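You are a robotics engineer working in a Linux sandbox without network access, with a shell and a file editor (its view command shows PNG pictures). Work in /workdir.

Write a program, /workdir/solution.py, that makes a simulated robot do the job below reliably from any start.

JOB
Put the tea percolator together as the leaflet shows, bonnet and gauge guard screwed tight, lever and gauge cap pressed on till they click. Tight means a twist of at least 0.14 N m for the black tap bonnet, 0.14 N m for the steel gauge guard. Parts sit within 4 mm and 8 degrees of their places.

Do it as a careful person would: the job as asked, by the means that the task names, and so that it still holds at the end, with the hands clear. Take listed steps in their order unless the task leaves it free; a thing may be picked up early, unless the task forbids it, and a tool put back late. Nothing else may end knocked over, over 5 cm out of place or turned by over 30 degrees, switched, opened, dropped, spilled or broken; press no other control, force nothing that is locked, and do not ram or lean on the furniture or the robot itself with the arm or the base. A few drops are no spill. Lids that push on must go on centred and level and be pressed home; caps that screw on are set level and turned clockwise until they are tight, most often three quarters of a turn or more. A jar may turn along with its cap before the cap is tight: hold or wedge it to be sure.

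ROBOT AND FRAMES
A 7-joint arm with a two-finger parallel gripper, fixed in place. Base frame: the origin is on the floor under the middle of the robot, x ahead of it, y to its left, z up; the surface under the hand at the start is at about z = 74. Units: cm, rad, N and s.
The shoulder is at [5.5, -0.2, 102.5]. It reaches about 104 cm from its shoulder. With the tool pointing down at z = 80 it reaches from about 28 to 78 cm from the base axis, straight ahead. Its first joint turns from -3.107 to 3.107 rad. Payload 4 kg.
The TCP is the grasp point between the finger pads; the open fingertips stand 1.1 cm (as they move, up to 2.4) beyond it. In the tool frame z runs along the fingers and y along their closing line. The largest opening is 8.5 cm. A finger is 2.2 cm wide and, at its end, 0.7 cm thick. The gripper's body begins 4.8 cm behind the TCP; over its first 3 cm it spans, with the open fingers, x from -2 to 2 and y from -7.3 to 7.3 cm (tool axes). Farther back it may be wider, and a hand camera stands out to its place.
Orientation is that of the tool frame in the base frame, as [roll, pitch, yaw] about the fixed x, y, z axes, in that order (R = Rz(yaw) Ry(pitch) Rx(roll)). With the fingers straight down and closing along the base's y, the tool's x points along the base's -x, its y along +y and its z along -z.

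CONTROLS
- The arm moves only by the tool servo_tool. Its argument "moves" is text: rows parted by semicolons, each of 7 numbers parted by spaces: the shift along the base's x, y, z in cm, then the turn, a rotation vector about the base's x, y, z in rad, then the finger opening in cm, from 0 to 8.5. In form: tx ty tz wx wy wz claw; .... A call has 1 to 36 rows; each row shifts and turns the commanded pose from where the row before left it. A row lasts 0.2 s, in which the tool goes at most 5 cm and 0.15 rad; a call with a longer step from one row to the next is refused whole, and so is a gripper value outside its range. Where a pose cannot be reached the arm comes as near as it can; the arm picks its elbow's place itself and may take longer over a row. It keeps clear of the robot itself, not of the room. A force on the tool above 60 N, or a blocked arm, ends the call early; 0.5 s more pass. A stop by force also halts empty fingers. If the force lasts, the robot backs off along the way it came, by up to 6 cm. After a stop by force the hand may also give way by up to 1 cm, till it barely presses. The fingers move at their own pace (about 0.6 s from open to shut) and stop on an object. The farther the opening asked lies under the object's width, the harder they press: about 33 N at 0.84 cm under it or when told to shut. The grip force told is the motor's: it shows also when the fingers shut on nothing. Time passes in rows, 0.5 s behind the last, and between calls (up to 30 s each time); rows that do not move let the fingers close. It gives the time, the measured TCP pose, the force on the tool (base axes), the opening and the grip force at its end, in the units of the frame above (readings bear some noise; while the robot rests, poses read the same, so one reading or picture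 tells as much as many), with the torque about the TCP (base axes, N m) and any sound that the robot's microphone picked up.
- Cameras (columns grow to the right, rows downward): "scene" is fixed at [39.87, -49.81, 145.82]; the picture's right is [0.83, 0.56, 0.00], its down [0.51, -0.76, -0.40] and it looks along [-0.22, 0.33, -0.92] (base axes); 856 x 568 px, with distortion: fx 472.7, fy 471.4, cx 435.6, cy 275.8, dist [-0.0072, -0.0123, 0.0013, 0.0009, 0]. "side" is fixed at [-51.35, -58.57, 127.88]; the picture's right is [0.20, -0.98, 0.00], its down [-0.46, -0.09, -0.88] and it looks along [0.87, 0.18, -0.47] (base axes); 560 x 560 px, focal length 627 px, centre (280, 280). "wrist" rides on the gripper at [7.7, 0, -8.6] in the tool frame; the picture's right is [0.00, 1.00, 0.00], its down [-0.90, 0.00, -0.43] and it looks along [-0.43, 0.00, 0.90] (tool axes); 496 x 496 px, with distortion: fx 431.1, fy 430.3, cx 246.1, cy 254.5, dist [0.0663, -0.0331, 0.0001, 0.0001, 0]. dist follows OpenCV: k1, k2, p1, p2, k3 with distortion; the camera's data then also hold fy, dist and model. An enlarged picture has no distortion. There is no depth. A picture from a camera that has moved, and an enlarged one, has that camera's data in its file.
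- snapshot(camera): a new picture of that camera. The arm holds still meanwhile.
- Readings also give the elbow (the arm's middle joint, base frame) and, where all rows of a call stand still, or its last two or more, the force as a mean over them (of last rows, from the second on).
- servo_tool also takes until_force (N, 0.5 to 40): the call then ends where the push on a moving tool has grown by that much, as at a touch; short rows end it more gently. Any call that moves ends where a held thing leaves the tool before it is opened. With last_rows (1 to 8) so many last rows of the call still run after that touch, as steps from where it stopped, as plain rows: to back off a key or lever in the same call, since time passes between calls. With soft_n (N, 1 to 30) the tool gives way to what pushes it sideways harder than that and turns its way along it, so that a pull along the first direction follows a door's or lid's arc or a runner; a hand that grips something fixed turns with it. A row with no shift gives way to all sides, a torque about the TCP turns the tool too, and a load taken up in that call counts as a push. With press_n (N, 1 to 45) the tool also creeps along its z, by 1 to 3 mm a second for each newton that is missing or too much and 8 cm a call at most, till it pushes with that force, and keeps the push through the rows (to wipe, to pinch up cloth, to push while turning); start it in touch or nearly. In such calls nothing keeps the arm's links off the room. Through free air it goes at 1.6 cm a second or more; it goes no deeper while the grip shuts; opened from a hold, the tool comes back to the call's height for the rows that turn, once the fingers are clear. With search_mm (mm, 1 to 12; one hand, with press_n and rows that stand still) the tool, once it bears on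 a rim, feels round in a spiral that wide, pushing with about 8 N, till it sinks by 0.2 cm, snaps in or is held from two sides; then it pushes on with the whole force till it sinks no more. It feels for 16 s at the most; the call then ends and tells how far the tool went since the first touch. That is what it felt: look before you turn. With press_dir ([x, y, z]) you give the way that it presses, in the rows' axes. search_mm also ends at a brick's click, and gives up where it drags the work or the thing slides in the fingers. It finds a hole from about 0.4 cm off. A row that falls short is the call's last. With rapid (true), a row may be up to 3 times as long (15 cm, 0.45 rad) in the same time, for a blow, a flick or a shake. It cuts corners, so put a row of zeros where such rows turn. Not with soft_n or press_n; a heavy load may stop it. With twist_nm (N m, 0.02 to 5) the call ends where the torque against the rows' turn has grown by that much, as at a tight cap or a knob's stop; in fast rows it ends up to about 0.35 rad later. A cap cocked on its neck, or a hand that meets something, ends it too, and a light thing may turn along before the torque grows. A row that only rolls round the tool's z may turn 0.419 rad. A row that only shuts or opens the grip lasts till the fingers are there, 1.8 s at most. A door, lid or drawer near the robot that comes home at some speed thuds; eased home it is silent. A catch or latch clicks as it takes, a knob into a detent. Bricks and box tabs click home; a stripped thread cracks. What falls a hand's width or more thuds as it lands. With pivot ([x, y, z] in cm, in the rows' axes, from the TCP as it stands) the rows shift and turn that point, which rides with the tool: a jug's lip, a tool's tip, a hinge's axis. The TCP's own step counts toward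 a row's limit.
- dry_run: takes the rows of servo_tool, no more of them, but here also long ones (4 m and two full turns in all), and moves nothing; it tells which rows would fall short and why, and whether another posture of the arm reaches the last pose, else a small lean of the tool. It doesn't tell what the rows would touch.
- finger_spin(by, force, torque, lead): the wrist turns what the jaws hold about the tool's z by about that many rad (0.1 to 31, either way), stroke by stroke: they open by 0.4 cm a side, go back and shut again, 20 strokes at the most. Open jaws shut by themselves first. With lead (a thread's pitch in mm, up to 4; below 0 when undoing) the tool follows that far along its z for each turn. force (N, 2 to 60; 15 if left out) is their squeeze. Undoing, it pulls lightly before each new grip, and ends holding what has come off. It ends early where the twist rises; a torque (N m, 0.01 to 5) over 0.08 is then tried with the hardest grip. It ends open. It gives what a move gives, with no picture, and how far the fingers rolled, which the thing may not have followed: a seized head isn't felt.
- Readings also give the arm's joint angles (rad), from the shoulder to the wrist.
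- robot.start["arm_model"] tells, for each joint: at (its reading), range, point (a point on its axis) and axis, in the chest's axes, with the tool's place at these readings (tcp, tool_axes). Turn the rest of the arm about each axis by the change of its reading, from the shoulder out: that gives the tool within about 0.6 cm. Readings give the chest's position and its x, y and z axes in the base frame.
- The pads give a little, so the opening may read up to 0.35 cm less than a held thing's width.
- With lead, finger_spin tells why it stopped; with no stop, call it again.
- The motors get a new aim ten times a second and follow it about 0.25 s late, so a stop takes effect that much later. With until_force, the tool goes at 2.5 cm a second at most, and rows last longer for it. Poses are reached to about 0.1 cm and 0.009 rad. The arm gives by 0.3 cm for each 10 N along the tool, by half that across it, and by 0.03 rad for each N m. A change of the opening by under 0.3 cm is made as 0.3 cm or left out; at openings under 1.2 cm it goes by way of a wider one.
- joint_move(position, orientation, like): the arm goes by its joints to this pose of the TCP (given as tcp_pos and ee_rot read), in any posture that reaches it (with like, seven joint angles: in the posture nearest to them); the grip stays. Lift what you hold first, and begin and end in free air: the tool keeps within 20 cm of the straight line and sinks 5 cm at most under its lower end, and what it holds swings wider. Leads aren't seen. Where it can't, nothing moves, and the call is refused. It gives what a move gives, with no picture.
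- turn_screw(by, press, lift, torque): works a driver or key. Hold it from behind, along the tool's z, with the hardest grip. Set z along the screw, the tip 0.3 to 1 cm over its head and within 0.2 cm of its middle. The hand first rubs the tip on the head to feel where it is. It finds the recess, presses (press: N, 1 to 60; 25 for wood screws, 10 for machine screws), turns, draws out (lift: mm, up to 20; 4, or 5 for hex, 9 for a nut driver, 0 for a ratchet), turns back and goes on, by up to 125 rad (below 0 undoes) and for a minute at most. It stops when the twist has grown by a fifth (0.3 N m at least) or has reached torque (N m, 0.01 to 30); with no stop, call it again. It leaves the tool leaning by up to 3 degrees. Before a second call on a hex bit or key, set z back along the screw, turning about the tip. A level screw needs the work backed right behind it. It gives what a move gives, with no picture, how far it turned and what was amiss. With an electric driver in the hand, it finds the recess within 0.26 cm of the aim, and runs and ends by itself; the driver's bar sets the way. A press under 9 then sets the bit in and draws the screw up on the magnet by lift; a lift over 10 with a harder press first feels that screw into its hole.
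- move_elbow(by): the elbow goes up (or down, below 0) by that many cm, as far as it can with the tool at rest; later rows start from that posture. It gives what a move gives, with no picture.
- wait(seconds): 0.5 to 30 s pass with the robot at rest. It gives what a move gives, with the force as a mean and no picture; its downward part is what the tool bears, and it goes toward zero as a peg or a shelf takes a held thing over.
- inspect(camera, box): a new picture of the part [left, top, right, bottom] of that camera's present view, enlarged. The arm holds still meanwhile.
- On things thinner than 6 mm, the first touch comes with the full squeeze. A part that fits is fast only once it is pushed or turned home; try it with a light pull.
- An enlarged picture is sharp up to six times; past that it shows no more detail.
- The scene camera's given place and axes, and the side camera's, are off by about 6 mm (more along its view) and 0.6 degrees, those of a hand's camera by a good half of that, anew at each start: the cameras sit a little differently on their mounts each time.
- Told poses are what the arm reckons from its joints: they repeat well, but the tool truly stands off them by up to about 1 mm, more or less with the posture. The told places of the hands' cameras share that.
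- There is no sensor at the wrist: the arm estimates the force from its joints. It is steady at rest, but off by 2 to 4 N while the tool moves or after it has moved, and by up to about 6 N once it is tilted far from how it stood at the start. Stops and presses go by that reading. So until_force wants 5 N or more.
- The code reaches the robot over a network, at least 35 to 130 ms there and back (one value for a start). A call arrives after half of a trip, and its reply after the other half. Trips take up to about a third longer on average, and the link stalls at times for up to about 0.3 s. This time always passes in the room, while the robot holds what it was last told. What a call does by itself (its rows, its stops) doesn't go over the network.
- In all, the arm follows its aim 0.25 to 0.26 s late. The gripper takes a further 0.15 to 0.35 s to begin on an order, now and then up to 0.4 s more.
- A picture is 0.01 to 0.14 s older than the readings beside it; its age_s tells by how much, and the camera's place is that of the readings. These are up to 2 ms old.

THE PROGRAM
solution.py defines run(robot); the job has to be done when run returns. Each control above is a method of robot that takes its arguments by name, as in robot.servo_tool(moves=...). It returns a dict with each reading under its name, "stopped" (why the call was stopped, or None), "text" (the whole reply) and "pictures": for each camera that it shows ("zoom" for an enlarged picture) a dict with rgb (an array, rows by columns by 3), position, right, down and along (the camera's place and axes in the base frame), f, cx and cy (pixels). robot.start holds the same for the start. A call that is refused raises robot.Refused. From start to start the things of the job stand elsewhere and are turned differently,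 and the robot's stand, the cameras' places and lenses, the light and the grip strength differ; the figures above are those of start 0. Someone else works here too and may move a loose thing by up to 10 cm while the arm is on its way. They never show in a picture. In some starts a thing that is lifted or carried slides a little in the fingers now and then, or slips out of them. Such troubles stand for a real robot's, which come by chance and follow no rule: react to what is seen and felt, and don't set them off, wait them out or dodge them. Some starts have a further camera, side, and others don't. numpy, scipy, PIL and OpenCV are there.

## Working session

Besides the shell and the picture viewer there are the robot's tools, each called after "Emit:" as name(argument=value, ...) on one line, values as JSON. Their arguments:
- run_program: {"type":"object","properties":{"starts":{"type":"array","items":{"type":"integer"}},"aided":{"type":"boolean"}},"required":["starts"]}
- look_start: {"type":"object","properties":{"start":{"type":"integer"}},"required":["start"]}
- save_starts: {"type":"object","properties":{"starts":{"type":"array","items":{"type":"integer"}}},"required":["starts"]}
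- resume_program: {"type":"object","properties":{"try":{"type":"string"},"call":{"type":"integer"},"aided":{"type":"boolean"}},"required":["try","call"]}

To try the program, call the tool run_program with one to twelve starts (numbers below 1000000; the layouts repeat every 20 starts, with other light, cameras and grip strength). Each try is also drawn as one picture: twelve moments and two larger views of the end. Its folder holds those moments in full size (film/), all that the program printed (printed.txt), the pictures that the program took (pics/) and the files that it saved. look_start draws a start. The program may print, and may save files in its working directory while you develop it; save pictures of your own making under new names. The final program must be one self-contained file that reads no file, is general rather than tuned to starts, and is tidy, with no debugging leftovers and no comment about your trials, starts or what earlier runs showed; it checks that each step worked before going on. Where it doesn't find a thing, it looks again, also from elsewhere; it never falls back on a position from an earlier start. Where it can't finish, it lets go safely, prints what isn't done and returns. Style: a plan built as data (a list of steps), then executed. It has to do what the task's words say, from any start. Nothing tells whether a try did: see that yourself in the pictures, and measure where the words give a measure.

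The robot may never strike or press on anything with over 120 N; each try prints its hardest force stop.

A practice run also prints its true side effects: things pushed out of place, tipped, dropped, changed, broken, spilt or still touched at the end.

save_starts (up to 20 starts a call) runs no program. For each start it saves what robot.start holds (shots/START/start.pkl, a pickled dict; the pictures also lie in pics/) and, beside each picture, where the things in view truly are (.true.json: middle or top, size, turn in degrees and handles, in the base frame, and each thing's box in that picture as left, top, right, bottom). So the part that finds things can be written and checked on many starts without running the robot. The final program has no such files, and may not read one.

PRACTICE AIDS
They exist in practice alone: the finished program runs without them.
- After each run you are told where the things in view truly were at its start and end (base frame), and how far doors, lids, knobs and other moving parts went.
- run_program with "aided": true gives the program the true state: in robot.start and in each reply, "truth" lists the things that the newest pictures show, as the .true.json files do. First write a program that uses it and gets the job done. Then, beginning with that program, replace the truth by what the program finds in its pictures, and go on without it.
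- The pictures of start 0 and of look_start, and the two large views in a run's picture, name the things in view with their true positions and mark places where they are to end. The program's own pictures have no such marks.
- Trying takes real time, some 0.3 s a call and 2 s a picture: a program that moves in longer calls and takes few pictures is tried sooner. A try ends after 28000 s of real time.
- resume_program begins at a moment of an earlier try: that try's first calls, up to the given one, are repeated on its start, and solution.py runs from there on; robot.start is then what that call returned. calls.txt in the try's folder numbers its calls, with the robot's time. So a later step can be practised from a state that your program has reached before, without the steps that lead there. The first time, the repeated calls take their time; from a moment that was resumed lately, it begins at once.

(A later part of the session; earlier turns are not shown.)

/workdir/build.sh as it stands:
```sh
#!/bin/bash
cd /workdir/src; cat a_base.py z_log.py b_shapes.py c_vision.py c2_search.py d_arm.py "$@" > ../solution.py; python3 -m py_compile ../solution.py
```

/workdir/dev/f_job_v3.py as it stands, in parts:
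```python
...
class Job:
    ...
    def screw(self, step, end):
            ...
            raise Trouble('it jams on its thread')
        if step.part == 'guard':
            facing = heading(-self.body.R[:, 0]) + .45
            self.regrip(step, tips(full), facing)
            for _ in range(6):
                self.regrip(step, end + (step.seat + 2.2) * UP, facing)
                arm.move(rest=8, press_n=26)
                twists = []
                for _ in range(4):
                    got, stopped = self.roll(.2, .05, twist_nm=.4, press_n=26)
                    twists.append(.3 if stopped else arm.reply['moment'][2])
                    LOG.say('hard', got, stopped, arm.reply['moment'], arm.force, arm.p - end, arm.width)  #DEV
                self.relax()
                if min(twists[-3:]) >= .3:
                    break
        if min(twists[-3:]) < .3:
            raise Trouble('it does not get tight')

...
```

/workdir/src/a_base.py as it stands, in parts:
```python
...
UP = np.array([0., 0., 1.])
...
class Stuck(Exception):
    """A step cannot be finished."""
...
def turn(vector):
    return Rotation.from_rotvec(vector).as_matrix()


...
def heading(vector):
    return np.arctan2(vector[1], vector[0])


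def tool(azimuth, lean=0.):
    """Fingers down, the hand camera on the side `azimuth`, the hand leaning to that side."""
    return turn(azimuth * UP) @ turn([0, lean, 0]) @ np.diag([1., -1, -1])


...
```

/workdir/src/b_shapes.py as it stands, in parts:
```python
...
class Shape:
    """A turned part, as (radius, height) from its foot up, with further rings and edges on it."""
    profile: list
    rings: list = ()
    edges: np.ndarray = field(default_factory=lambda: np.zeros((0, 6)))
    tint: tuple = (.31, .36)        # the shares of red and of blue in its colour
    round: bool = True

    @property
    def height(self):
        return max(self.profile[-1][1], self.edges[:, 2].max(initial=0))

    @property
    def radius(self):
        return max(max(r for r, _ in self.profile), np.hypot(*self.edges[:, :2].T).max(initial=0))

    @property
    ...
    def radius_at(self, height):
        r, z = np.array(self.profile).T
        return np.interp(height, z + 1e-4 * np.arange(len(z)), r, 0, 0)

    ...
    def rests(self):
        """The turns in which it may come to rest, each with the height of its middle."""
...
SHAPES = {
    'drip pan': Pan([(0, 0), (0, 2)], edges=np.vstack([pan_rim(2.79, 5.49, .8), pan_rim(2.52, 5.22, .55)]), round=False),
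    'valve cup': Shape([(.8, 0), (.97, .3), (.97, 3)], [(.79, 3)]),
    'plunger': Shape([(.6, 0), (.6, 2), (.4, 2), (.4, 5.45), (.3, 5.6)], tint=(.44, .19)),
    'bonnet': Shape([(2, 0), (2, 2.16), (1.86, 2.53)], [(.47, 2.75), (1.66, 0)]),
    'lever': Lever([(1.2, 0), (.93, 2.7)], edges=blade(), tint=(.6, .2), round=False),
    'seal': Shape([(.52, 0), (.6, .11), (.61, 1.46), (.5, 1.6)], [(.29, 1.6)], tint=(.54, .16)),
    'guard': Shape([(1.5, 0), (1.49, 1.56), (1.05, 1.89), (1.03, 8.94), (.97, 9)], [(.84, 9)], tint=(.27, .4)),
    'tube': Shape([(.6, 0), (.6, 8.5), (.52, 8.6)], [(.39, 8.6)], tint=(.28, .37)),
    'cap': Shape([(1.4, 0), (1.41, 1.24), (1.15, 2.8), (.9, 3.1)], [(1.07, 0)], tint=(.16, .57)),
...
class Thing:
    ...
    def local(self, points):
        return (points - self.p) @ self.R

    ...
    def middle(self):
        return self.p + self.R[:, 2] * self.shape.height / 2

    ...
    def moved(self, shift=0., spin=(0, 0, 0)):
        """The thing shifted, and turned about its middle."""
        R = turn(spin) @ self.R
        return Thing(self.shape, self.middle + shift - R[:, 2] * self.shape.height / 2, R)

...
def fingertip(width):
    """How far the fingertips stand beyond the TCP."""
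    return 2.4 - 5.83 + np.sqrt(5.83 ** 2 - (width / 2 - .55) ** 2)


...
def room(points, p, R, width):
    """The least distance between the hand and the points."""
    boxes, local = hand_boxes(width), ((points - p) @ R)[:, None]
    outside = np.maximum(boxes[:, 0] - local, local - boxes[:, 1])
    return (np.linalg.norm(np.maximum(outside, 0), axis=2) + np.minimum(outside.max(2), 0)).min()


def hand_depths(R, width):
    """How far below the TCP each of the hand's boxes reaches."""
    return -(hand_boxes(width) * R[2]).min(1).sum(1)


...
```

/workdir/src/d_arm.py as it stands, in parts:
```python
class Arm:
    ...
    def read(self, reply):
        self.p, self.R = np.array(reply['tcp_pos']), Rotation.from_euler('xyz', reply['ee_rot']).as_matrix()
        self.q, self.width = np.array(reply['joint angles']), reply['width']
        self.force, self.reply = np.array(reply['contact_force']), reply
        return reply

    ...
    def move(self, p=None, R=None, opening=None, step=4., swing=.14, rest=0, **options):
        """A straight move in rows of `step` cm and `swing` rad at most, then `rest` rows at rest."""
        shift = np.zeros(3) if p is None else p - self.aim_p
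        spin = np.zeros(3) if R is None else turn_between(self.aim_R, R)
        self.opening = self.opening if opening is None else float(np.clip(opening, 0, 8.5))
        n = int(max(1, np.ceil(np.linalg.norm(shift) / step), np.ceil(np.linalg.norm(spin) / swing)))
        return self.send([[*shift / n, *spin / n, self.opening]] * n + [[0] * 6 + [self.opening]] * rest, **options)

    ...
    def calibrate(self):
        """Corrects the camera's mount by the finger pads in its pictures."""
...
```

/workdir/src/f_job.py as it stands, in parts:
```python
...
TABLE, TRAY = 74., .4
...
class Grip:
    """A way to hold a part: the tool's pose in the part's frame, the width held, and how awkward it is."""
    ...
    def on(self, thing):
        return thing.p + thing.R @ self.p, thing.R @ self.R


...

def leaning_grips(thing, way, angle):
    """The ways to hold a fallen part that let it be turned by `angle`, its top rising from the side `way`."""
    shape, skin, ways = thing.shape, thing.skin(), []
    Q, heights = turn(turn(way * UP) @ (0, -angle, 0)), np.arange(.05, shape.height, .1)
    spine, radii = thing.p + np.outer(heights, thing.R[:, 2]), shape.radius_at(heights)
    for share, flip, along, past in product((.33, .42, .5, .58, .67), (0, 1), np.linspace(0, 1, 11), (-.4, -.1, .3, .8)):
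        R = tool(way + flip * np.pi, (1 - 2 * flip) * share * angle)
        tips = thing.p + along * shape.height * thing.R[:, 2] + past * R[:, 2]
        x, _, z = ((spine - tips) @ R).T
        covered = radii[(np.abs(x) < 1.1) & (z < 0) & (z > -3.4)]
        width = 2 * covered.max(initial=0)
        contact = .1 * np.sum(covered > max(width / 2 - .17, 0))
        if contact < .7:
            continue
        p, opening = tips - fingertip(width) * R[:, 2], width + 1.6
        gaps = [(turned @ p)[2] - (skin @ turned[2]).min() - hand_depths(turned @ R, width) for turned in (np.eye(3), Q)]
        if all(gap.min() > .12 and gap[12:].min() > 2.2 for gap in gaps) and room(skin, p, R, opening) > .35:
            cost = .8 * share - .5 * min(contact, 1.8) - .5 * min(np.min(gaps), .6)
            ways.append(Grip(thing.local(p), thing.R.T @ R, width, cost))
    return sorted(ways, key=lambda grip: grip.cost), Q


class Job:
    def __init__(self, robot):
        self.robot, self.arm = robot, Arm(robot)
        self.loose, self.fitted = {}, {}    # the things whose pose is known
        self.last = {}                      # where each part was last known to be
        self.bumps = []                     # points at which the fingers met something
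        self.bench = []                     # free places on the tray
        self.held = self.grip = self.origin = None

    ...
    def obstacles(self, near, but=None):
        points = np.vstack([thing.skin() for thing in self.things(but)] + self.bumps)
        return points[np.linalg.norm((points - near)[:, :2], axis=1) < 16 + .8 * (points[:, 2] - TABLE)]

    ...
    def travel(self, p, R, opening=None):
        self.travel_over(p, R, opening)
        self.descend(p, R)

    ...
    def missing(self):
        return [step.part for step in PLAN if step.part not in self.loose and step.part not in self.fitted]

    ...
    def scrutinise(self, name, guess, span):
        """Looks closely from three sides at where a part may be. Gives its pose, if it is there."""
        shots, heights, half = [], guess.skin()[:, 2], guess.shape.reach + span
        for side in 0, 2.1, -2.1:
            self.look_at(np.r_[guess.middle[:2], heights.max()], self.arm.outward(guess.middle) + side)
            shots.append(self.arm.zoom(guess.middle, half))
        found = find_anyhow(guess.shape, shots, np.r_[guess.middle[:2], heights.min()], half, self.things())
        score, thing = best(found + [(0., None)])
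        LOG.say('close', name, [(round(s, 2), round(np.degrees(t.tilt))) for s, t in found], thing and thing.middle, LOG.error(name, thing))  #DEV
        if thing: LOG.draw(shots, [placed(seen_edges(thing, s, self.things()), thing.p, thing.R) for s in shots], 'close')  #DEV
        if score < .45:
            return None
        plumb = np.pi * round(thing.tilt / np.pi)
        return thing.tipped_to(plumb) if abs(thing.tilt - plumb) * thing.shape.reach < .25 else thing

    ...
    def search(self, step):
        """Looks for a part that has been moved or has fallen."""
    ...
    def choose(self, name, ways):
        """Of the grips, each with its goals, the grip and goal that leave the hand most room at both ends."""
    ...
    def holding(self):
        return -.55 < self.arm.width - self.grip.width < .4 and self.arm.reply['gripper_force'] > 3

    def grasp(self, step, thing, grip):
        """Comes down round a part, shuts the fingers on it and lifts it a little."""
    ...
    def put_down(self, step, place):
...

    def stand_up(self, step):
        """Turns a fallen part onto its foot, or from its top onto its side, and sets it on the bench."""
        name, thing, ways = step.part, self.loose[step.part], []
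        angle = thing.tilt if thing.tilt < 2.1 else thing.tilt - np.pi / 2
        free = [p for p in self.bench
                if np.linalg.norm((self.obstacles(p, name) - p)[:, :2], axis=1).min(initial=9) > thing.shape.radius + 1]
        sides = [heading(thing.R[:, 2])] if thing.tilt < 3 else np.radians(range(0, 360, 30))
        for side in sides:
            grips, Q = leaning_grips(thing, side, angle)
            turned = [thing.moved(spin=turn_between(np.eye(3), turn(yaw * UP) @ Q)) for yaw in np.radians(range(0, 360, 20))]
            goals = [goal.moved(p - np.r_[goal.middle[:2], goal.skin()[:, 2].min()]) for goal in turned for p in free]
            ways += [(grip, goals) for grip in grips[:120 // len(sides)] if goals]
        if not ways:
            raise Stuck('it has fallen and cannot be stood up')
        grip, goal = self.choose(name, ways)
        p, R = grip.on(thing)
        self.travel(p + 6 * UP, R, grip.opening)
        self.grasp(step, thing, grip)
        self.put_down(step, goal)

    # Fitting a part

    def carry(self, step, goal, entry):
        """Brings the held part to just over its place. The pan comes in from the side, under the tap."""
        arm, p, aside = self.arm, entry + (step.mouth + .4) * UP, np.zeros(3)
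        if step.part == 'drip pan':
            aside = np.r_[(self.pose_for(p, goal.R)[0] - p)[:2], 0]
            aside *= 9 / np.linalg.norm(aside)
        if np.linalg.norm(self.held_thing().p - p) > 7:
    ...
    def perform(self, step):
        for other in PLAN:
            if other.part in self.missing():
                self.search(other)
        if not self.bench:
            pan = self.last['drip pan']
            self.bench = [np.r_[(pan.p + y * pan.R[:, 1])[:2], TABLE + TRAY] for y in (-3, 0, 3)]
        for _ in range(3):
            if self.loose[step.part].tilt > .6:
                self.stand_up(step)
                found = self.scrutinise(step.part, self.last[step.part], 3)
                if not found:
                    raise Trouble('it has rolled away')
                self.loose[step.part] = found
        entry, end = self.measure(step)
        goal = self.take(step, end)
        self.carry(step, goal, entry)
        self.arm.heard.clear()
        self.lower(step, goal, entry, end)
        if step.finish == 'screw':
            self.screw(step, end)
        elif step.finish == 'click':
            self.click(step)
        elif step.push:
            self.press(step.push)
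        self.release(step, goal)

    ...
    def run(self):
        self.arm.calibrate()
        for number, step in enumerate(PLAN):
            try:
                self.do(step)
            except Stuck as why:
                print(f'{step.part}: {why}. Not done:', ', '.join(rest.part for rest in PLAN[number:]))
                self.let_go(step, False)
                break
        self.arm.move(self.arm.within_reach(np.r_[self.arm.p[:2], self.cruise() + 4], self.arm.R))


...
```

```bash
cd /workdir; cat src/c_vision.py src/c2_search.py
```

```text
FINE = 64       # steps per unit in which a picture's slopes are kept


def tones(rgb):
    return np.sqrt(rgb.astype(np.float32) + 8) * 20


def slopes(image, blur):
    smooth = cv2.GaussianBlur(image, (0, 0), blur)
    return cv2.Sobel(smooth, cv2.CV_32F, 1, 0) / 8, cv2.Sobel(smooth, cv2.CV_32F, 0, 1) / 8


def doubled(gx, gy):
    """The slopes of all colours as one vector at twice their angle, so that their sign does not matter."""
    return np.dstack([(gx * gx - gy * gy).sum(2), 2 * (gx * gy).sum(2)])


class Shot:
    """A picture with its camera."""

    def __init__(self, picture, eye=None, axes=None):
        self.rgb = picture['rgb'].astype(np.uint8)
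        if eye is None:
            eye = np.array(picture['position'], float)
            axes = Rotation.from_matrix(np.array([picture[k] for k in ('right', 'down', 'along')]).T).as_matrix()
        self.eye, self.axes = eye, axes
        self.focal = np.array([picture['f'], picture.get('fy', picture['f'])])
        self.centre = np.array([picture['cx'], picture['cy']])
        self.dist = np.array(picture.get('dist', np.zeros(5)), float)
        self.slopes = [np.round(slope * FINE).astype(np.int16) for slope in slopes(tones(self.rgb), 1.)]
        self.hand = None

    def pixels(self, points):
        local = (np.asarray(points) - self.eye) @ self.axes
        xy = local[..., :2] / np.maximum(local[..., 2:], 1e-3)
        if self.dist.any():
            k1, k2, p1, p2, k3 = self.dist
            x, y = xy[..., 0], xy[..., 1]
            r2 = np.minimum(x * x + y * y, 1.5)
            gain = 1 + r2 * (k1 + r2 * (k2 + r2 * k3))
            xy = np.stack([x * gain + 2 * p1 * x * y + p2 * (r2 + 2 * x * x),
                           y * gain + p1 * (r2 + 2 * y * y) + 2 * p2 * x * y], -1)
        return xy * self.focal + self.centre

    def per_cm(self, point):
        return self.focal[0] / ((point - self.eye) @ self.axes[:, 2])

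    def inside(self, uv, margin=3):
        return ((uv > margin) & (uv < np.array(self.rgb.shape[1::-1]) - 1 - margin)).all(-1)

    def sample(self, uv, image=None):
        uv = uv.astype(np.float32)
        return cv2.remap(self.rgb if image is None else image, uv[..., 0], uv[..., 1], cv2.INTER_LINEAR,
                         borderMode=cv2.BORDER_REPLICATE)

    def normals(self, outline):
        uv = self.pixels(outline[:, :3])
        tangent = self.pixels(outline[:, :3] + .01 * outline[:, 3:]) - uv
        return uv, tangent[:, ::-1] * (1, -1) / (np.linalg.norm(tangent, axis=1, keepdims=True) + 1e-9)

    def match(self, outline, reach):
        """For each outline point the nearest clear edge across it: place, normal and weight."""
        uv, normal = self.normals(outline)
        steps = np.arange(-reach, reach + .01, .25)
        at = uv[:, None] + steps[:, None] * normal[:, None]
        gx, gy = (self.sample(at, slope) / FINE for slope in self.slopes)
        strength = np.linalg.norm(gx * normal[:, :1, None] + gy * normal[:, 1:, None], axis=2)
        peak = np.zeros(strength.shape, bool)
        peak[:, 1:-1] = (strength[:, 1:-1] >= strength[:, :-2]) & (strength[:, 1:-1] > strength[:, 2:])
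        pick = np.arange(len(uv)), (peak * strength / (strength + 4) * np.exp(-.5 * (steps / reach) ** 2)).argmax(1)
        weight = strength[pick] ** 2 / ((gx[pick] ** 2 + gy[pick] ** 2).sum(1) + 4)
        return at[pick], normal, weight * (peak[pick] & self.inside(uv))

    def agreement(self, outline, offsets, step):
        """How well the outline lies on edges when it is shifted by each of the offsets, which are `step` cm apart."""
        uv, (x, y) = self.pixels(outline[:, :3] + offsets[::7, None]), self.normals(outline)[1].T
        blur = .4 * step * self.per_cm(outline[:, :3].mean(0))
        size = np.array(self.rgb.shape[1::-1])
        low = np.clip(uv.min((0, 1)) - 20, 0, size - 8).astype(int)
        high = np.clip(uv.max((0, 1)) + 20, low + 8, size).astype(int)
        gx, gy = (slope[low[1]:high[1], low[0]:high[0]] / np.float32(FINE) for slope in self.slopes)
        edges = cv2.GaussianBlur(doubled(gx, gy), (0, 0), blur)
        edges /= np.linalg.norm(edges, axis=2, keepdims=True) + 4 / (1 + blur)
        scores = []
        for part in np.array_split(offsets, len(offsets) // 1000 + 1):
            uv = self.pixels(outline[:, :3] + part[:, None])
            along = (self.sample(uv - low, edges) * np.c_[x * x - y * y, 2 * x * y]).sum(2)
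            scores.append((along * self.inside(uv)).mean(1))
        return np.concatenate(scores)

    def unhidden(self, points, others=()):
        """Which points are in the picture and behind neither the fingers nor the other things."""
        way = sight_lines(points, self.eye)
        free = self.inside(self.pixels(points))
        for thing in others:
            free &= ~thing.shape.holds(thing.local(way)).any(1)
        if self.hand:
            p, R, width = self.hand
            eye, local = (self.eye - p) @ R, (points - p) @ R
            for low, high in hand_boxes(width)[[0, 1, 2, 6, 7, 8]]:
                a, b = (low - local) / (eye - local + 1e-9), (high - local) / (eye - local + 1e-9)
                enter, leave = np.minimum(a, b).max(1), np.maximum(a, b).min(1)
                free &= (enter > leave) | (leave < .01)
        return free


def lattice(axes, spans, steps):
    """A grid of offsets along the axes."""
    ticks = [np.arange(-round(span / step), round(span / step) + 1) * step for span, step in zip(spans, steps)]
    return np.stack(np.meshgrid(*ticks), -1).reshape(-1, len(ticks)) @ np.array(axes)


def fit(shots, outlines, pose, start, spread, reaches=(8, 5, 3, 2)):
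    """Lays outlines on the pictures' edges. pose(x, shot) places them; x stays near `start`.

    outlines(x, shot) gives what the shot shows, in the frame that pose places. Returns x and the share that fits.
    """
    start, spread = np.array(start, float), np.array(spread, float)
    x = start.copy()
    for reach in reaches:
        views = [(shot, outlines(x, shot)) for shot in shots]
        views = [(shot, edges, *shot.match(placed(edges, *pose(x, shot)), reach)) for shot, edges in views if len(edges)]
        if not views:
            return x, 0.
        weight = np.concatenate([view[-1] for view in views])

        def misses(y):
            return np.concatenate([((shot.pixels(placed(edges, *pose(y, shot))[:, :3]) - at) * normal).sum(1)
                                   for shot, edges, at, normal, _ in views])

        def costs(d):
            r = np.sqrt(weight) * misses(start + d * spread) * 4 / reach
            return np.r_[np.sign(r) * np.sqrt(np.log1p(r * r)) * reach / 2.8, d]

        x = start + least_squares(costs, (x - start) / spread, max_nfev=12).x * spread
    return x, float(np.mean(weight * (np.abs(misses(x)) < 1.6)))


def seen_edges(thing, shot, others=()):
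    edges = thing.shape.outline(thing.local(shot.eye))
    return edges[shot.unhidden(placed(edges, thing.p, thing.R)[:, :3], others)]


def find_near(shots, thing, span, others=(), rise=.01, spin=1e-4):
    """The thing's pose near the one supposed: up to `span` aside, about `rise` up and `spin` turned."""
    views = [(shot, placed(seen_edges(thing, shot, others), thing.p, thing.R)) for shot in shots]
    views = [(shot, edges) for shot, edges in views if len(edges) >= 8]
    if not views:
        return thing, 0.
    step = max(span / 25, 2.5 / max(shot.per_cm(thing.middle) for shot, _ in views))
    offsets = lattice(np.eye(3)[:2], (span, span), (step, step))
    p = thing.p + offsets[sum(shot.agreement(edges, offsets, step) for shot, edges in views).argmax()]

    def pose(x, _=None):
        return p + x[:3], turn(x[3] * UP) @ thing.R

    x, share = fit(shots, lambda x, shot: seen_edges(Thing(thing.shape, *pose(x)), shot, others), pose,
                   np.zeros(4), (.3, .3, rise, spin), (5, 3, 2))
    return Thing(thing.shape, *pose(x)), share


def find_free(shots, thing, span, rise, others=()):
    """Like find_near, for a thing that the first shot shows about there, at any height and tilt near those supposed."""
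    ray, level = shots[0].eye - thing.middle, np.cross(UP, thing.R[:, 2])
    step = max(span / 7, 2 / shots[0].per_cm(thing.middle))
    offsets = lattice([(1, 0, 0), (0, 1, 0), ray / np.linalg.norm(ray)], (span, span, rise), (step, step, 3 * step))
    tips = lattice([level], [.3], [.1]) if level @ level > .5 else lattice(np.eye(3)[:2], (.4, .4), (.2, .2))
    guesses = []
    for tip in tips:
        guess, scores = thing.moved(spin=tip), np.zeros(len(offsets))
        for shot in shots:
            edges = seen_edges(guess, shot, others)
            if len(edges) >= 8:
                scores += shot.agreement(placed(edges, guess.p, guess.R), offsets, step)
        guesses.append((scores.max() - .1 * np.linalg.norm(tip), guess.moved(offsets[scores.argmax()])))
    guess = best(guesses)[1]

    def pose(x, _=None):
        moved = guess.moved(x[:3], guess.R @ x[3:])
        return moved.p, moved.R

    x, share = fit(shots, lambda x, shot: seen_edges(Thing(thing.shape, *pose(x)), shot, others), pose, np.zeros(6),
                   (.3, .3, .3, .08, .08, 1e-4 if thing.shape.round else .3), (5, 3, 2))
    return Thing(thing.shape, *pose(x)), share


def find_held(shot, thing):
    """The pose of a thing between the fingers, where it may have slid down and, if it is large, tipped."""
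    p, R, width = shot.hand
    pivot = p + R[:, 2] * (fingertip(width) - .6)
    large = max(thing.shape.height, 2 * thing.shape.radius) > 8

    def pose(x, _=None):
        Q = turn(R[:, 1] * x[3])
        return pivot + Q @ (thing.p - pivot) + R[:, :2] @ x[:2] - x[2] * UP, Q @ thing.R

    def edges(x, _=None):
        return seen_edges(Thing(thing.shape, *pose(x)), shot)

    slides, tips = np.arange(-.6, 1.8, .03), np.arange(-.2, .21, .025) if large else np.zeros(1)
    aside, outline = fit([shot], edges, pose, np.zeros(4), (.02, .15, .02, .002), (6,))[0][1], edges(np.array([0, 0, .3, 0]))
    if len(outline) < 8:
        return thing, 0.
    scores = np.array([shot.agreement(placed(outline, *pose(np.array([0, aside, 0, tip]))), -np.outer(slides, UP), .05)
                       - .3 * abs(tip) for tip in tips])
    i, j = np.unravel_index(scores.argmax(), scores.shape)
    x, share = fit([shot], edges, pose, (0, aside, slides[j], tips[i]), (.03, .05, .2, .02 if large else 1e-4), (5, 3, 2))
    return Thing(thing.shape, *pose(x * (1, 0, 1, 1))), share


def colour_match(thing, shots, others=()):
    """From 0 to 1: how well the pictures show the thing's colour at its place."""
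    points = thing.shape.skin()
    points = points[points[:, 2] > .45 * thing.shape.height] * (.75, .75, 1) @ thing.R.T + thing.p
    points = points[::len(points) // 80 + 1]
    colours = np.vstack([shot.sample(shot.pixels(points)[None])[0][shot.unhidden(points, others)] for shot in shots]) + 4.
    if len(colours) < 8:
        return 0.
    tint = np.median(colours / colours.sum(1, keepdims=True), 0)[::2]
    vivid = np.subtract(thing.shape.tint, Shape.tint)
    LOG.tint = tint  #DEV
    miss = min(np.linalg.norm(tint - Shape.tint - gain * vivid) for gain in np.arange(.6, 1.7, .1))
    return float(np.exp(-.5 * (max(miss - .04, 0) / .05) ** 2))


def find_ring(shots, centre, inner, outer, span):
    """The middle of a flat ring: edges along both rims, none between them."""
    step = (outer - inner) / 14
    n, m = int((outer + .1) / step), int(span / step)
    y, x = np.mgrid[-n:n + 1, -n:n + 1] * step
    r, angle = np.hypot(x, y), np.arctan2(y, x)
    rims = sum(np.exp(-.5 * ((r - q) / step) ** 2) / q for q in (inner, outer))
    band = 1. * ((r > inner + 2.5 * step) & (r < outer - 2.5 * step))
    kernels = rims * np.cos(2 * angle) / rims.sum(), rims * np.sin(2 * angle) / rims.sum(), -band / band.sum()
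    y, x = np.mgrid[-n - m:n + m + 1, -n - m:n + m + 1] * step
    total = 0
    for shot in shots:
        image = shot.sample(shot.pixels(centre + np.stack([x, y, 0 * x], -1))).astype(np.float32)
        a, b = cv2.split(doubled(*slopes(image, .8)))
        size = np.hypot(a, b)
        total += sum(cv2.filter2D(layer / (size + 16), -1, kernel.astype(np.float32))
                     for layer, kernel in zip((a, b, size), kernels))[n:-n, n:-n] / len(shots)
    v, u = np.unravel_index(total.argmax(), total.shape)
    return centre + ((u - m) * step, (v - m) * step, 0)


class Area:
    """A square of the table, as a grid, with the pictures that show it."""

    def __init__(self, shots, centre, half, step):
        self.shots, self.step, self.levels = shots, step, {}
        n = int(half / step / 2) * 4
        ticks = (np.arange(n) - (n - 1) / 2) * step
        self.grid = np.dstack([*np.meshgrid(ticks + centre[0], ticks + centre[1]), np.zeros((n, n))]).astype(np.float32)
        self.coarse = cv2.resize(self.grid, (n // 4, n // 4), interpolation=cv2.INTER_AREA)

    def level(self, z):
        """The direction of the edges, as a doubled angle, if they all lay at height z."""
        if z not in self.levels:
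            total, count = 0, 0
            for shot in self.shots:
                uv = cv2.resize(shot.pixels(self.coarse + z * UP), self.grid.shape[1::-1])
                (a, b), seen = cv2.split(doubled(*slopes(tones(shot.sample(uv)), .8))), shot.inside(uv)
                total, count = total + np.stack([a, b]) * seen / (np.hypot(a, b) + 9), count + seen
            self.levels[z] = (total / np.maximum(count, 1) ** .7).astype(np.float32)
        return self.levels[z]

    def agreement(self, edges):
        """How well the level edges lie on edges of the pictures, for each place of the grid."""
        n, total = int(np.abs(edges[:, :2]).max() / self.step) + 2, 0
        for z in np.unique(edges[:, 2]):
            part = edges[edges[:, 2] == z]
            u, v = np.round(part[:, :2] / self.step).astype(int).T + n
            angle = 2 * np.arctan2(part[:, 4], part[:, 3])
            for layer, weights in zip(self.level(round(z, 2)), (-np.cos(angle), -np.sin(angle))):
                kernel = np.zeros((2 * n + 1, 2 * n + 1), np.float32)
                np.add.at(kernel, (v, u), weights / len(edges))
                total = total + cv2.filter2D(layer, -1, kernel, borderType=cv2.BORDER_CONSTANT)
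        return total

    def candidates(self, edges, z, count, yaws=(0.,)):
        """The likeliest places and turns for a thing with these level edges that stands at height z."""
        peaks, peak_yaws, found = -np.inf, 0., []
        for yaw in yaws:
            scores = self.agreement(placed(edges, z * UP, turn(yaw * UP)))
            peaks, peak_yaws = np.maximum(scores, peaks), np.where(scores > peaks, yaw, peak_yaws)
        self.levels.clear()
        for _ in range(count):
            v, u = np.unravel_index(peaks.argmax(), peaks.shape)
            found.append((self.grid[v, u] + z * UP, peak_yaws[v, u], float(peaks[v, u])))
            cv2.circle(peaks, (int(u), int(v)), int(1.2 / self.step), -1, -1)
        return found

    def find(self, shape, z, others):
        """The likeliest pose, with its score, of an upright shape that stands at height z clear of the other things."""
        edges, guesses, found = shape.outline(40 * UP), [], [(0., None)]
        yaws = (0.,) if shape.round else np.arange(0, np.pi, .35 / shape.radius)
        for p, yaw, score in self.candidates(edges[edges[:, 5] == 0], z, 40, yaws):
            thing = Thing(shape, p, turn(yaw * UP))
            if not any(other.shape.holds(other.local(p + np.outer((.5, 1, 2, 4), UP))).any() for other in others):
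                guesses.append((score * colour_match(thing, self.shots, others), thing))
        for _, guess in ranked(guesses)[:4]:
            thing, share = find_near(self.shots, guess, .15, others, .3, 1e-4 if shape.round else .1)
            found.append((share * colour_match(thing, self.shots, others), Thing(shape, np.r_[thing.p[:2], z], thing.R)))
        LOG.found = found  #DEV
        return best(found)


def find_anyhow(shape, shots, centre, half, others):
    """Scored poses, the likeliest first, of a shape that rests in any way at about the centre's height."""
    guesses, found = [], []
    for shot in shots:
        area = Area([shot], centre, half, max(1.6 / shot.per_cm(centre), .04))
        for R, height in shape.rests():
            edges = placed(shape.outline(40 * R[2]), -R[:, 2] * shape.height / 2, R)
            edges = edges[np.abs(edges[:, 5]) < .5]
            edges[:, 2] = np.round(edges[:, 2] * 2) / 2
            yaws = (0.,) if shape.round and abs(R[2, 2]) > .5 else np.arange(0, 2 * np.pi, min(.3 / shape.reach, .2))
            for p, yaw, score in area.candidates(edges, centre[2] + height, int(half) + 1, yaws):
                thing = Thing(shape, p - R[:, 2] * shape.height / 2, R).moved(spin=yaw * UP)
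                if score > .2:
                    guesses.append((score * colour_match(thing, [shot], others), shot, thing))
    for _, shot, guess in ranked(guesses)[:10]:
        ray, views = shot.eye - guess.middle, [shot] + [other for other in shots if other is not shot]
        thing, share = find_free(views, guess.moved(ray / ray[2] * .8), .4, 1.6, others)
        found.append((share * colour_match(thing, shots, others), thing))
    return ranked(found)
```

```bash
cd /workdir; cat src/d_arm.py src/e_drop.py; cat dev/g1.py
```

```text
class Arm:
    """The arm with its gripper and its hand camera."""

    def __init__(self, robot):
        self.robot, self.model = robot, robot.start['arm_model']
        self.read(robot.start)
        self.heard = []
        self.aim_p, self.aim_R, self.opening = self.p, self.R, min(self.width, 8.5)
        self.lens = Shot(robot.start['pictures'].get('wrist') or robot.snapshot(camera='wrist')['pictures']['wrist'])
        self.eye, self.axes = np.array([7.69, 0, -8.72]), self.R.T @ self.lens.axes
        self.base = np.array(robot.start['chest position']) + self.model['point'][0]

    def read(self, reply):
        self.p, self.R = np.array(reply['tcp_pos']), Rotation.from_euler('xyz', reply['ee_rot']).as_matrix()
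        self.q, self.width = np.array(reply['joint angles']), reply['width']
        self.force, self.reply = np.array(reply['contact_force']), reply
        return reply

    def rebase(self):
        self.aim_p, self.aim_R = self.p, self.R

    def send(self, rows, **options):
        for first in range(0, len(rows), 36):
            part = np.round(rows[first:first + 36], 4)
            text = '; '.join(' '.join(f'{value:.4f}' for value in row) for row in part)
            reply = self.read(self.robot.servo_tool(moves=text, **options))
            for row in part:
                self.aim_p, self.aim_R = self.aim_p + row[:3], turn(row[3:6]) @ self.aim_R
            LOG.call('servo', self, options, len(part))  #DEV
            self.heard += [row for row in reply['text'].split('\n') if row.startswith('heard')]
            short = 'out of reach' in reply['text']
            if reply['stopped'] or short or 'press_n' in options:
                self.rebase()
            if reply['stopped'] or short:
                break
        return reply

    def move(self, p=None, R=None, opening=None, step=4., swing=.14, rest=0, **options):
        """A straight move in rows of `step` cm and `swing` rad at most, then `rest` rows at rest."""
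        shift = np.zeros(3) if p is None else p - self.aim_p
        spin = np.zeros(3) if R is None else turn_between(self.aim_R, R)
        self.opening = self.opening if opening is None else float(np.clip(opening, 0, 8.5))
        n = int(max(1, np.ceil(np.linalg.norm(shift) / step), np.ceil(np.linalg.norm(spin) / swing)))
        return self.send([[*shift / n, *spin / n, self.opening]] * n + [[0] * 6 + [self.opening]] * rest, **options)

    def settle(self, p, R):
        """Moves until the readings show the pose."""
        for gain in 1, .7, .5:
            if np.linalg.norm((p - self.p) * (1, 1, .3)) < .07:
                break
            self.move(self.aim_p + gain * (p - self.p), R, rest=1)

    def forward(self, q):
        p, R = np.array(self.model['tcp']), np.array(self.model['tool_axes']).T
        for i in reversed(range(7)):
            Q, point = turn(np.array(self.model['axis'][i]) * (q[i] - self.model['at'][i])), self.model['point'][i]
            p, R = point + Q @ (p - point), Q @ R
        return p + self.robot.start['chest position'], R

    def outward(self, p):
        return heading(p - self.base)

    def posture(self, p, R, bend=.1):
        """Joint angles for the pose with the elbow up, or None if it is out of reach."""
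        azimuth = self.outward(p - 31 * R[:, 2])
        liked = np.array([azimuth, .3, 0, 1.7, 0, 1.15, wrap(heading(R[:, 0]) - azimuth)])
        low, high = (np.array(self.model['range']) + (.08, -.08)).T

        def misses(q):
            at, axes = self.forward(q)
            return np.r_[at - p, 30 * turn_between(R, axes), (q - liked) * (.05, .005, .05, .005, .025, .005, .005)]

        found = least_squares(misses, np.clip(liked, low + .01, high - .01), bounds=(low, high), max_nfev=30)
        return found.x if np.linalg.norm(found.fun[:6]) < .05 and found.x[3] > bend else None

    def within_reach(self, p, R):
        """The place itself, or one nearer to the robot at which the elbow is still well bent."""
        inward = np.r_[(self.base - p)[:2], 0]
        for share in np.arange(0, .5, .03):
            if self.posture(p + share * inward, R, .55) is not None:
                return p + share * inward
        return p

    def stretch(self, p, R):
        """The share of the arm's length that the pose takes."""
        shoulder, elbow, wrist = np.array(self.model['point'])[[1, 3, 5]]
        away = p - np.linalg.norm(wrist - self.model['tcp']) * R[:, 2] - shoulder - self.robot.start['chest position']
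        return np.linalg.norm(away) / (np.linalg.norm(elbow - shoulder) + np.linalg.norm(wrist - elbow))

    def winding(self, p, R):
        """How far the hand is turned against the arm."""
        return wrap(heading(np.cross(R[:, 1], -UP)) - self.outward(p))

    def swing(self, p, R):
        """Goes round the base to a pose, never winding the wrist past its half turn."""
        start, level = self.aim_p, (1, 1, 0)
        sweep = wrap(self.outward(p) - self.outward(start))
        spin = sweep + self.winding(p, R) - self.winding(start, self.aim_R)
        tilt, end = turn_between(self.aim_R, turn(-spin * UP) @ R), turn(-sweep * UP) @ (p - self.base)
        way = abs(sweep) * max(np.linalg.norm(end * level), np.linalg.norm((start - self.base) * level))
        n = int(max((way + np.linalg.norm(self.base + end - start)) / 4.5, (abs(spin) + np.linalg.norm(tilt)) / .145)) + 1
        poses = [(self.base + turn(t * sweep * UP) @ ((1 - t) * (start - self.base) + t * end),
                  turn(t * spin * UP) @ turn(t * tilt) @ self.aim_R) for t in np.linspace(0, 1, n + 1)]
        return self.send([[*(b - a), *turn_between(A, B), self.opening] for (a, A), (b, B) in zip(poses, poses[1:])])

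    def jump(self, p, R):
        """Goes by the joints into the usual posture. The tool may sink by 5 cm on the way."""
        q, angles = self.posture(p, R), Rotation.from_matrix(R).as_euler('xyz')
        if q is None:
            raise Trouble('a pose is out of reach')
        try:
            self.read(self.robot.joint_move(position=p.tolist(), orientation=angles.tolist(), like=q.tolist()))
        except self.robot.Refused as why:
            raise Trouble(f'the arm cannot get there: {why}')
        self.rebase()
        LOG.call('jump', self, {}, 0)  #DEV

    def at(self, p, R):
        return np.linalg.norm(self.p - p) < .6 and np.linalg.norm(turn_between(self.R, R)) < .05

    def shot(self, picture):
        shot = Shot(picture, self.p + self.R @ self.eye, self.R @ self.axes)
        shot.hand = self.p, self.R, self.width
        LOG.shot(shot, picture)  #DEV
        return shot

    def snapshot(self):
        return self.shot(self.robot.snapshot(camera='wrist')['pictures']['wrist'])

    def zoom(self, points, margin=0.):
        """An enlarged picture round the points, with `margin` cm to spare."""
        lens, points = self.lens, np.atleast_2d(points)
        lens.eye, lens.axes = self.p + self.R @ self.eye, self.R @ self.axes
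        uv, size = lens.pixels(points), np.array(lens.rgb.shape[1::-1])
        half = np.clip(np.ptp(uv, axis=0).max() / 2 + margin * lens.per_cm(points.mean(0)), 42, size.min() / 2)
        middle = np.clip((uv.min(0) + uv.max(0)) / 2, half, size - half)
        box = np.r_[middle - half, middle + half].astype(int).tolist()
        return self.shot(self.robot.inspect(camera='wrist', box=box)['pictures']['zoom'])

    def panorama(self):
        """The whole view at twice the detail, pieced together from four enlarged pictures."""
        size, focal = 2 * self.lens.rgb.shape[0], 2 * self.lens.focal[0]
        eye, axes = self.p + self.R @ self.eye, self.R @ self.axes
        v, u = np.mgrid[1.5:size:4, 1.5:size:4] - (size - 1) / 2
        points = eye + np.stack([u, v, focal + 0 * u], -1) @ axes.T
        rgb, total = 0, 1e-6
        for left, top in (0, 0), (0, .46), (.46, 0), (.46, .46):
            box = (np.array([left, top, left + .54, top + .54]) * size / 2).astype(int).tolist()
            tile = self.shot(self.robot.inspect(camera='wrist', box=box)['pictures']['zoom'])
            uv = cv2.resize(tile.pixels(points).astype(np.float32), (size, size))
            weight = np.clip(np.minimum(uv, np.array(tile.rgb.shape[1::-1]) - 1 - uv).min(-1, keepdims=True), 1e-3, 60)
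            weight = weight.astype(np.float32)
            rgb, total = rgb + weight * tile.sample(uv), total + weight
        return self.shot(dict(rgb=np.round(rgb / total), f=focal, cx=(size - 1) / 2, cy=(size - 1) / 2))

    def overhead(self, eye):
        """The pose in which the camera looks straight down from `eye`."""
        R = tool(self.outward(eye), np.arcsin(self.axes[0, 2]))
        return eye - R @ self.eye, R

    def calibrate(self):
        """Corrects the camera's mount by the finger pads in its pictures."""
        shots = []
        for width, z in (5, .3), (8.5, -.3):
            self.move(opening=width, rest=5)
            shots += [self.zoom(self.p + self.R @ (1.1, side * (width / 2 + .3), z), 2.5) for side in (1, -1)]

        def pose(x, shot):
            p, R, _ = shot.hand
            return p + R @ x[:3], R @ turn(x[3:])

        def edges(_, shot):
            return pad_edges(shot.hand[2])

        sight = self.eye / np.linalg.norm(self.eye)
        offsets = lattice([sight, (0, 1, 0), np.cross(sight, (0, 1, 0))], (1.5, 1, 1), (.13, .06, .06))
        scores = np.mean([shot.agreement(placed(edges(0, shot), *shot.hand[:2]), offsets @ shot.hand[1].T, .06)
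                          for shot in shots], 0)
        x, share = fit(shots, edges, pose, [*offsets[scores.argmax()], 0, 0, 0], (.3, .3, .3, .006, .006, .006), (6, 4, 3, 2))
        LOG.say('calib', x, share, scores.max())  #DEV
        LOG.draw(shots, [placed(edges(x, s), *pose(x, s)) for s in shots], 'calib')  #DEV
        if scores.max() > .25:
            self.eye, self.axes = turn(-x[3:]) @ (self.eye - x[:3]), turn(-x[3:]) @ self.axes
        return scores.max() > .25

    def swivel_camera(self, point, shift):
        """Turns the camera's mount about the fingers, so that what it placed at `point` moves by `shift`."""
        arm = (point - self.p) @ self.R
        Q = turn(np.cross(arm, shift @ self.R) / (arm @ arm))
        self.eye, self.axes = Q @ self.eye, Q @ self.axes


def run(robot):
    robot = LOG.wrap(robot)
    job = Job(robot); arm = job.arm
    arm.calibrate(); job.find_body(); job.measure(PLAN[0]); job.survey()
    job.check_neighbours = lambda: None
    job.missing = lambda: []
    rng = np.random.default_rng(int(abs(robot.start['tcp_pos'][0] * 1000 + job.body.p[0] * 1000)))
    out = []
    for step in PLAN:
        try:
            end = job.body.p + job.body.R @ ((TAP, GAUGE, POT)[(PLAN.index(step) > 4) + (PLAN.index(step) > 8)], 0, 0)
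            goal = job.take(step, end)
            f = rng.uniform(.2, 1.5)
            p0 = arm.p.copy(); top = arm.within_reach(np.r_[p0[:2], job.cruise()], arm.R)
            p = p0 + min(f, 1) * (top - p0)
            arm.move(p)
            if f > 1:
                q = p + (f - 1) * np.r_[(end - p)[:2], 0]; n = int(np.linalg.norm(q - p) / 4) + 1
                arm.send([[*(q - p) / n, 0, 0, 0, arm.opening]] * max(n - 2, 1) + [[*(q - p) / n, 0, 0, 0, step.width + 1]] * 2)
            at = job.foot(); job.held = None
            arm.move(opening=min(step.width + 2, 8.5), rest=12)
            job.look_down(at, 44); arm.panorama(); robot.snapshot(camera='scene')
            t = LOG.true(step.part)
            print(step.part[-6:], 'f %.1f h %.0f' % (f, at[2] - 74), 'went', np.round(np.array(t['centre'][:2]) - at[:2]), 'z %.1f' % (t['centre'][2] - 74), 'tilt', t['tilt'], 'age', LOG.n - t['n'], arm.heard); arm.heard.clear()
        except Trouble as why:
            print(step.part, why); job.held = None; arm.move(opening=min(step.width + 2, 8.5), rest=3)
exec(open('/workdir/dev/load.py').read()); exec(open('/workdir/src/f_job.py').read())
for name,sh in SHAPES.items():
    for R,h in sh.rests()[1:]:
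        t=Thing(sh,np.array([40,0,74.4+h])-R[:,2]*sh.height/2,R); ang=t.tilt if t.tilt<2.1 else t.tilt-np.pi/2
        t0=time.time(); G,Q=leaning_grips(t,0.,ang)
        g=G[0] if G else None
        print(name,round(np.degrees(t.tilt)),len(G),g and (np.round(g.p,1),round(g.width,2),round(g.cost,2),round(np.degrees(np.arcsin(g.on(t)[1][2,0])))),np.round((Q@t.R)[:,2],2),round(time.time()-t0,1))
```

```bash
cd /workdir; cp src/f_job.py dev/f_job_v4.py; python3 - <<'EOF'
import re
s=open('src/f_job.py').read()
def rep(a,b,cnt=1):
    global s
    assert s.count(a)==cnt,(a,s.count(a))
    s=s.replace(a,b)
# leaning grips
a=s.index('def leaning_grips'); b=s.index('class Job:')
s=s[:a]+'''def leaning_grips(thing, side, angle):
    """The ways, the best first, to hold a fallen part so that it can be turned by `angle`, rising from `side`."""
    shape, skin, ways = thing.shape, thing.skin(), []
    ends, heights = (np.eye(3), raising(side, angle)), np.arange(.05, shape.height, .1)
    spine, radii = thing.p + np.outer(heights, thing.R[:, 2]), shape.radius_at(heights)
    for share, flip, along, past in product((.33, .42, .5, .58, .67), (0, 1), np.linspace(0, shape.height, 11),
                                            (-.4, -.25, -.1, .3, .8)):
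        R = tool(side + flip * np.pi, (1 - 2 * flip) * share * angle)
        tips = thing.p + along * thing.R[:, 2] + past * R[:, 2]
        x, _, z = ((spine - tips) @ R).T
        covered = radii[(np.abs(x) < 1.1) & (z < 0) & (z > -3.4)]
        width = 2 * covered.max(initial=0)
        contact = .1 * np.sum(covered > max(width / 2 - .17, 0))
        if contact < .65:
            continue
        p = tips - fingertip(width) * R[:, 2]
        gaps = np.array([Q[2] @ p - (skin @ Q[2]).min() - hand_depths(Q @ R, width) for Q in ends])
        if gaps.min() > .12 and gaps[:, 12:].min() > 2.2 and room(skin, p, R, width + 1.6) > .35:
            cost = .8 * share - .5 * min(contact, 1.8) - .5 * min(gaps.min(), .6)
            ways.append(Grip(thing.local(p), thing.R.T @ R, width, cost))
    return sorted(ways, key=lambda grip: grip.cost)


def raising(side, angle):
    """The turn that raises what points to `side`."""
    return turn(turn(side * UP) @ (0, -angle, 0))


'''+s[b:]
a=s.index('    def stand_up('); b=s.index('    # Fitting a part')
s=s[:a]+'''    def stand_up(self, step):
        """Turns a fallen part onto its foot, or from its top onto its side, and sets it on the bench.

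        A part too small for the whole turn is turned most of the way and settles by itself.
        """
        name, thing, ways = step.part, self.loose[step.part], []
        angle = thing.tilt if thing.tilt < 2.1 else thing.tilt - np.pi / 2
        sides = [heading(thing.R[:, 2])] if thing.tilt < 3 else np.radians(range(0, 360, 30))
        free = [p for p in self.bench if not any(np.hypot(*(self.obstacles(p, name) - p).T[:2]) < thing.shape.radius + 1)]
        for short, side in product((0, .35), sides):
            if free and not (short and ways):
                turned = [Thing(thing.shape, thing.p, turn(yaw * UP) @ raising(side, angle - short) @ thing.R)
                          for yaw in np.radians(range(0, 360, 20))]
                goals = [goal.moved(p - np.r_[goal.middle[:2], goal.skin()[:, 2].min()]) for goal in turned for p in free]
                ways += [(grip, goals) for grip in leaning_grips(thing, side, angle - short)[:120 // len(sides)]]
        if not ways:
            raise Stuck('it has fallen and cannot be stood up')
        grip, goal = self.choose(name, ways)
        p, R = grip.on(thing)
        self.travel(p + 6 * UP, R, grip.opening)
        self.grasp(step, thing, grip)
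        self.put_down(step, goal)

'''+s[b:]
rep('''                if thing:
                    self.loose[step.part] = self.last[step.part] = thing
                    return
        raise Stuck('it is not found')
''','''                if thing:
                    self.loose[step.part] = self.last[step.part] = thing
                    return
        self.lost.add(step.part)
''')
rep('''        self.bumps = []  ''','''        self.lost = set()                   # the parts for which a search was in vain
        self.bumps = []  ''')
rep('''            if other.part in self.missing():
                self.search(other)
''','''            if other.part in self.missing() and (other is step or other.part not in self.lost):
                self.search(other)
        if step.part not in self.loose:
            raise Stuck('it is not found')
''')
rep('''        plumb = np.pi * round(thing.tilt / np.pi)
''','''        if thing.shape.reversible and thing.tilt > 2.1:
            thing = thing.moved(spin=np.pi * thing.R[:, 0])
        plumb = np.pi * round(thing.tilt / np.pi)
''')
rep('''        except Trouble as why:
            print(f'{step.part}: {why}')
        if self.held:
''','''        except Trouble as why:
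            print(f'{step.part}: {why}')
            if self.held and self.holding():
                arm.move(np.r_[arm.p[:2], TABLE], step=.5, until_force=6)
        if self.held:
''')
rep('''        self.arm.calibrate()
        for number''','''        for _ in range(4):
            if self.arm.calibrate():
                break
            self.arm.move(self.arm.p + (5, 3, 1), turn(.4 * UP) @ self.arm.R)
        for number''')
open('src/f_job.py','w').write(s)
s=open('src/b_shapes.py').read()
rep('''    round: bool = True
''','''    round: bool = True
    reversible: bool = False
''')
rep("[(.29, 1.6)], tint=(.54, .16))","[(.29, 1.6)], tint=(.54, .16), reversible=True)")
rep("[(.39, 8.6)], tint=(.28, .37))","[(.39, 8.6)], tint=(.28, .37), reversible=True)")
open('src/b_shapes.py','w').write(s)
EOF
cat > dev/g1.py <<'EOF'
exec(open('/workdir/dev/load.py').read()); exec(open('/workdir/src/f_job.py').read())
for name,sh in SHAPES.items():
    for R,h in sh.rests()[1:]:
        t=Thing(sh,np.array([40,0,74.4+h])-R[:,2]*sh.height/2,R); ang=t.tilt if t.tilt<2.1 else t.tilt-np.pi/2
        for short in 0,.35:
            t0=time.time(); G=leaning_grips(t,0.,ang-short); Q=raising(0,ang-short)
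            g=G[0] if G else None
            if G: break
        print(name,round(np.degrees(t.tilt)),short,len(G),g and (np.round(g.p,1),round(g.width,2),round(g.cost,2),round(np.degrees(np.arcsin(g.on(t)[1][2,0])))),np.round((Q@t.R)[:,2],2),round(time.time()-t0,1))
EOF
python3 dev/g1.py; ./build.sh f_job.py
```

```text
valve cup 180 0 42 (array([-1.5,  0. , -0.2]), np.float64(1.94), np.float64(-0.59), -38) [ 1.  0. -0.] 0.0
valve cup 90 0 42 (array([-1.8,  0. ,  2.8]), np.float64(1.94), np.float64(-0.71), -30) [0. 0. 1.] 0.0
plunger 180 0 16 (array([-2.2, -0. ,  0.4]), np.float64(1.2), np.float64(-0.08), 60) [ 1.  0. -0.] 0.0
plunger 93 0 8 (array([-2.3,  0. ,  3.5]), np.float64(0.8), np.float64(-0.2), -31) [0. 0. 1.] 0.0
bonnet 180 0 90 (array([-0.9,  0. , -0.4]), np.float64(4.0), np.float64(-0.8), -38) [ 1.  0. -0.] 0.1
bonnet 90 0 86 (array([-1.1,  0. ,  2.9]), np.float64(4.0), np.float64(-0.86), -38) [0. 0. 1.] 0.1
lever 180 0 91 (array([-1.5,  0. ,  0.5]), np.float64(2.25), np.float64(-0.7), -38) [ 1.  0. -0.] 0.1
lever 97 0 9 (array([-1.7,  0. ,  2.4]), np.float64(2.25), np.float64(-0.64), -41) [-0.  0.  1.] 0.0
lever 90 0 25 (array([-1.2,  1.2,  2.5]), np.float64(2.23), np.float64(-0.66), -38) [0. 0. 1.] 0.0
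lever 90 0 27 (array([-0. ,  1.6,  2.5]), np.float64(2.23), np.float64(-0.66), -38) [0. 0. 1.] 0.0
lever 90 0 25 (array([1.2, 1.2, 2.5]), np.float64(2.23), np.float64(-0.66), -38) [0. 0. 1.] 0.0
seal 180 0.35 20 (array([-1.1,  0. , -1.5]), np.float64(1.21), np.float64(-0.16), -23) [ 0.94  0.   -0.34] 0.0
seal 90 0.35 8 (array([-2.2,  0. ,  1.9]), np.float64(1.22), np.float64(-0.13), -29) [0.34 0.   0.94] 0.0
guard 180 0 208 (array([-1.3,  0. ,  2.2]), np.float64(2.1), -0.94, -30) [ 1.  0. -0.] 0.2
guard 93 0 138 (array([-1.8,  0. ,  3.7]), np.float64(2.1), np.float64(-0.93), -31) [0. 0. 1.] 0.1
tube 180 0 35 (array([-2.2,  0. ,  1.3]), np.float64(1.2), np.float64(-0.08), -60) [ 1.  0. -0.] 0.1
tube 90 0 35 (array([-2.2,  0. ,  3. ]), np.float64(1.2), np.float64(-0.35), -30) [0. 0. 1.] 0.1
cap 180 0 85 (array([-1.4,  0. , -0.2]), np.float64(2.82), np.float64(-0.89), -30) [ 1.  0. -0.] 0.1
cap 99 0 28 (array([-1.7,  0. ,  2.3]), np.float64(2.82), np.float64(-0.54), -42) [-0.  0.  1.] 0.0
stem 180 0 98 (array([-1.3,  0. ,  8.6]), np.float64(1.0), -0.86, -38) [ 1.  0. -0.] 0.2
stem 99 0 70 (array([-1.9,  0. ,  4.7]), np.float64(1.0), -0.94, -33) [-0.  0.  1.] 0.1
```

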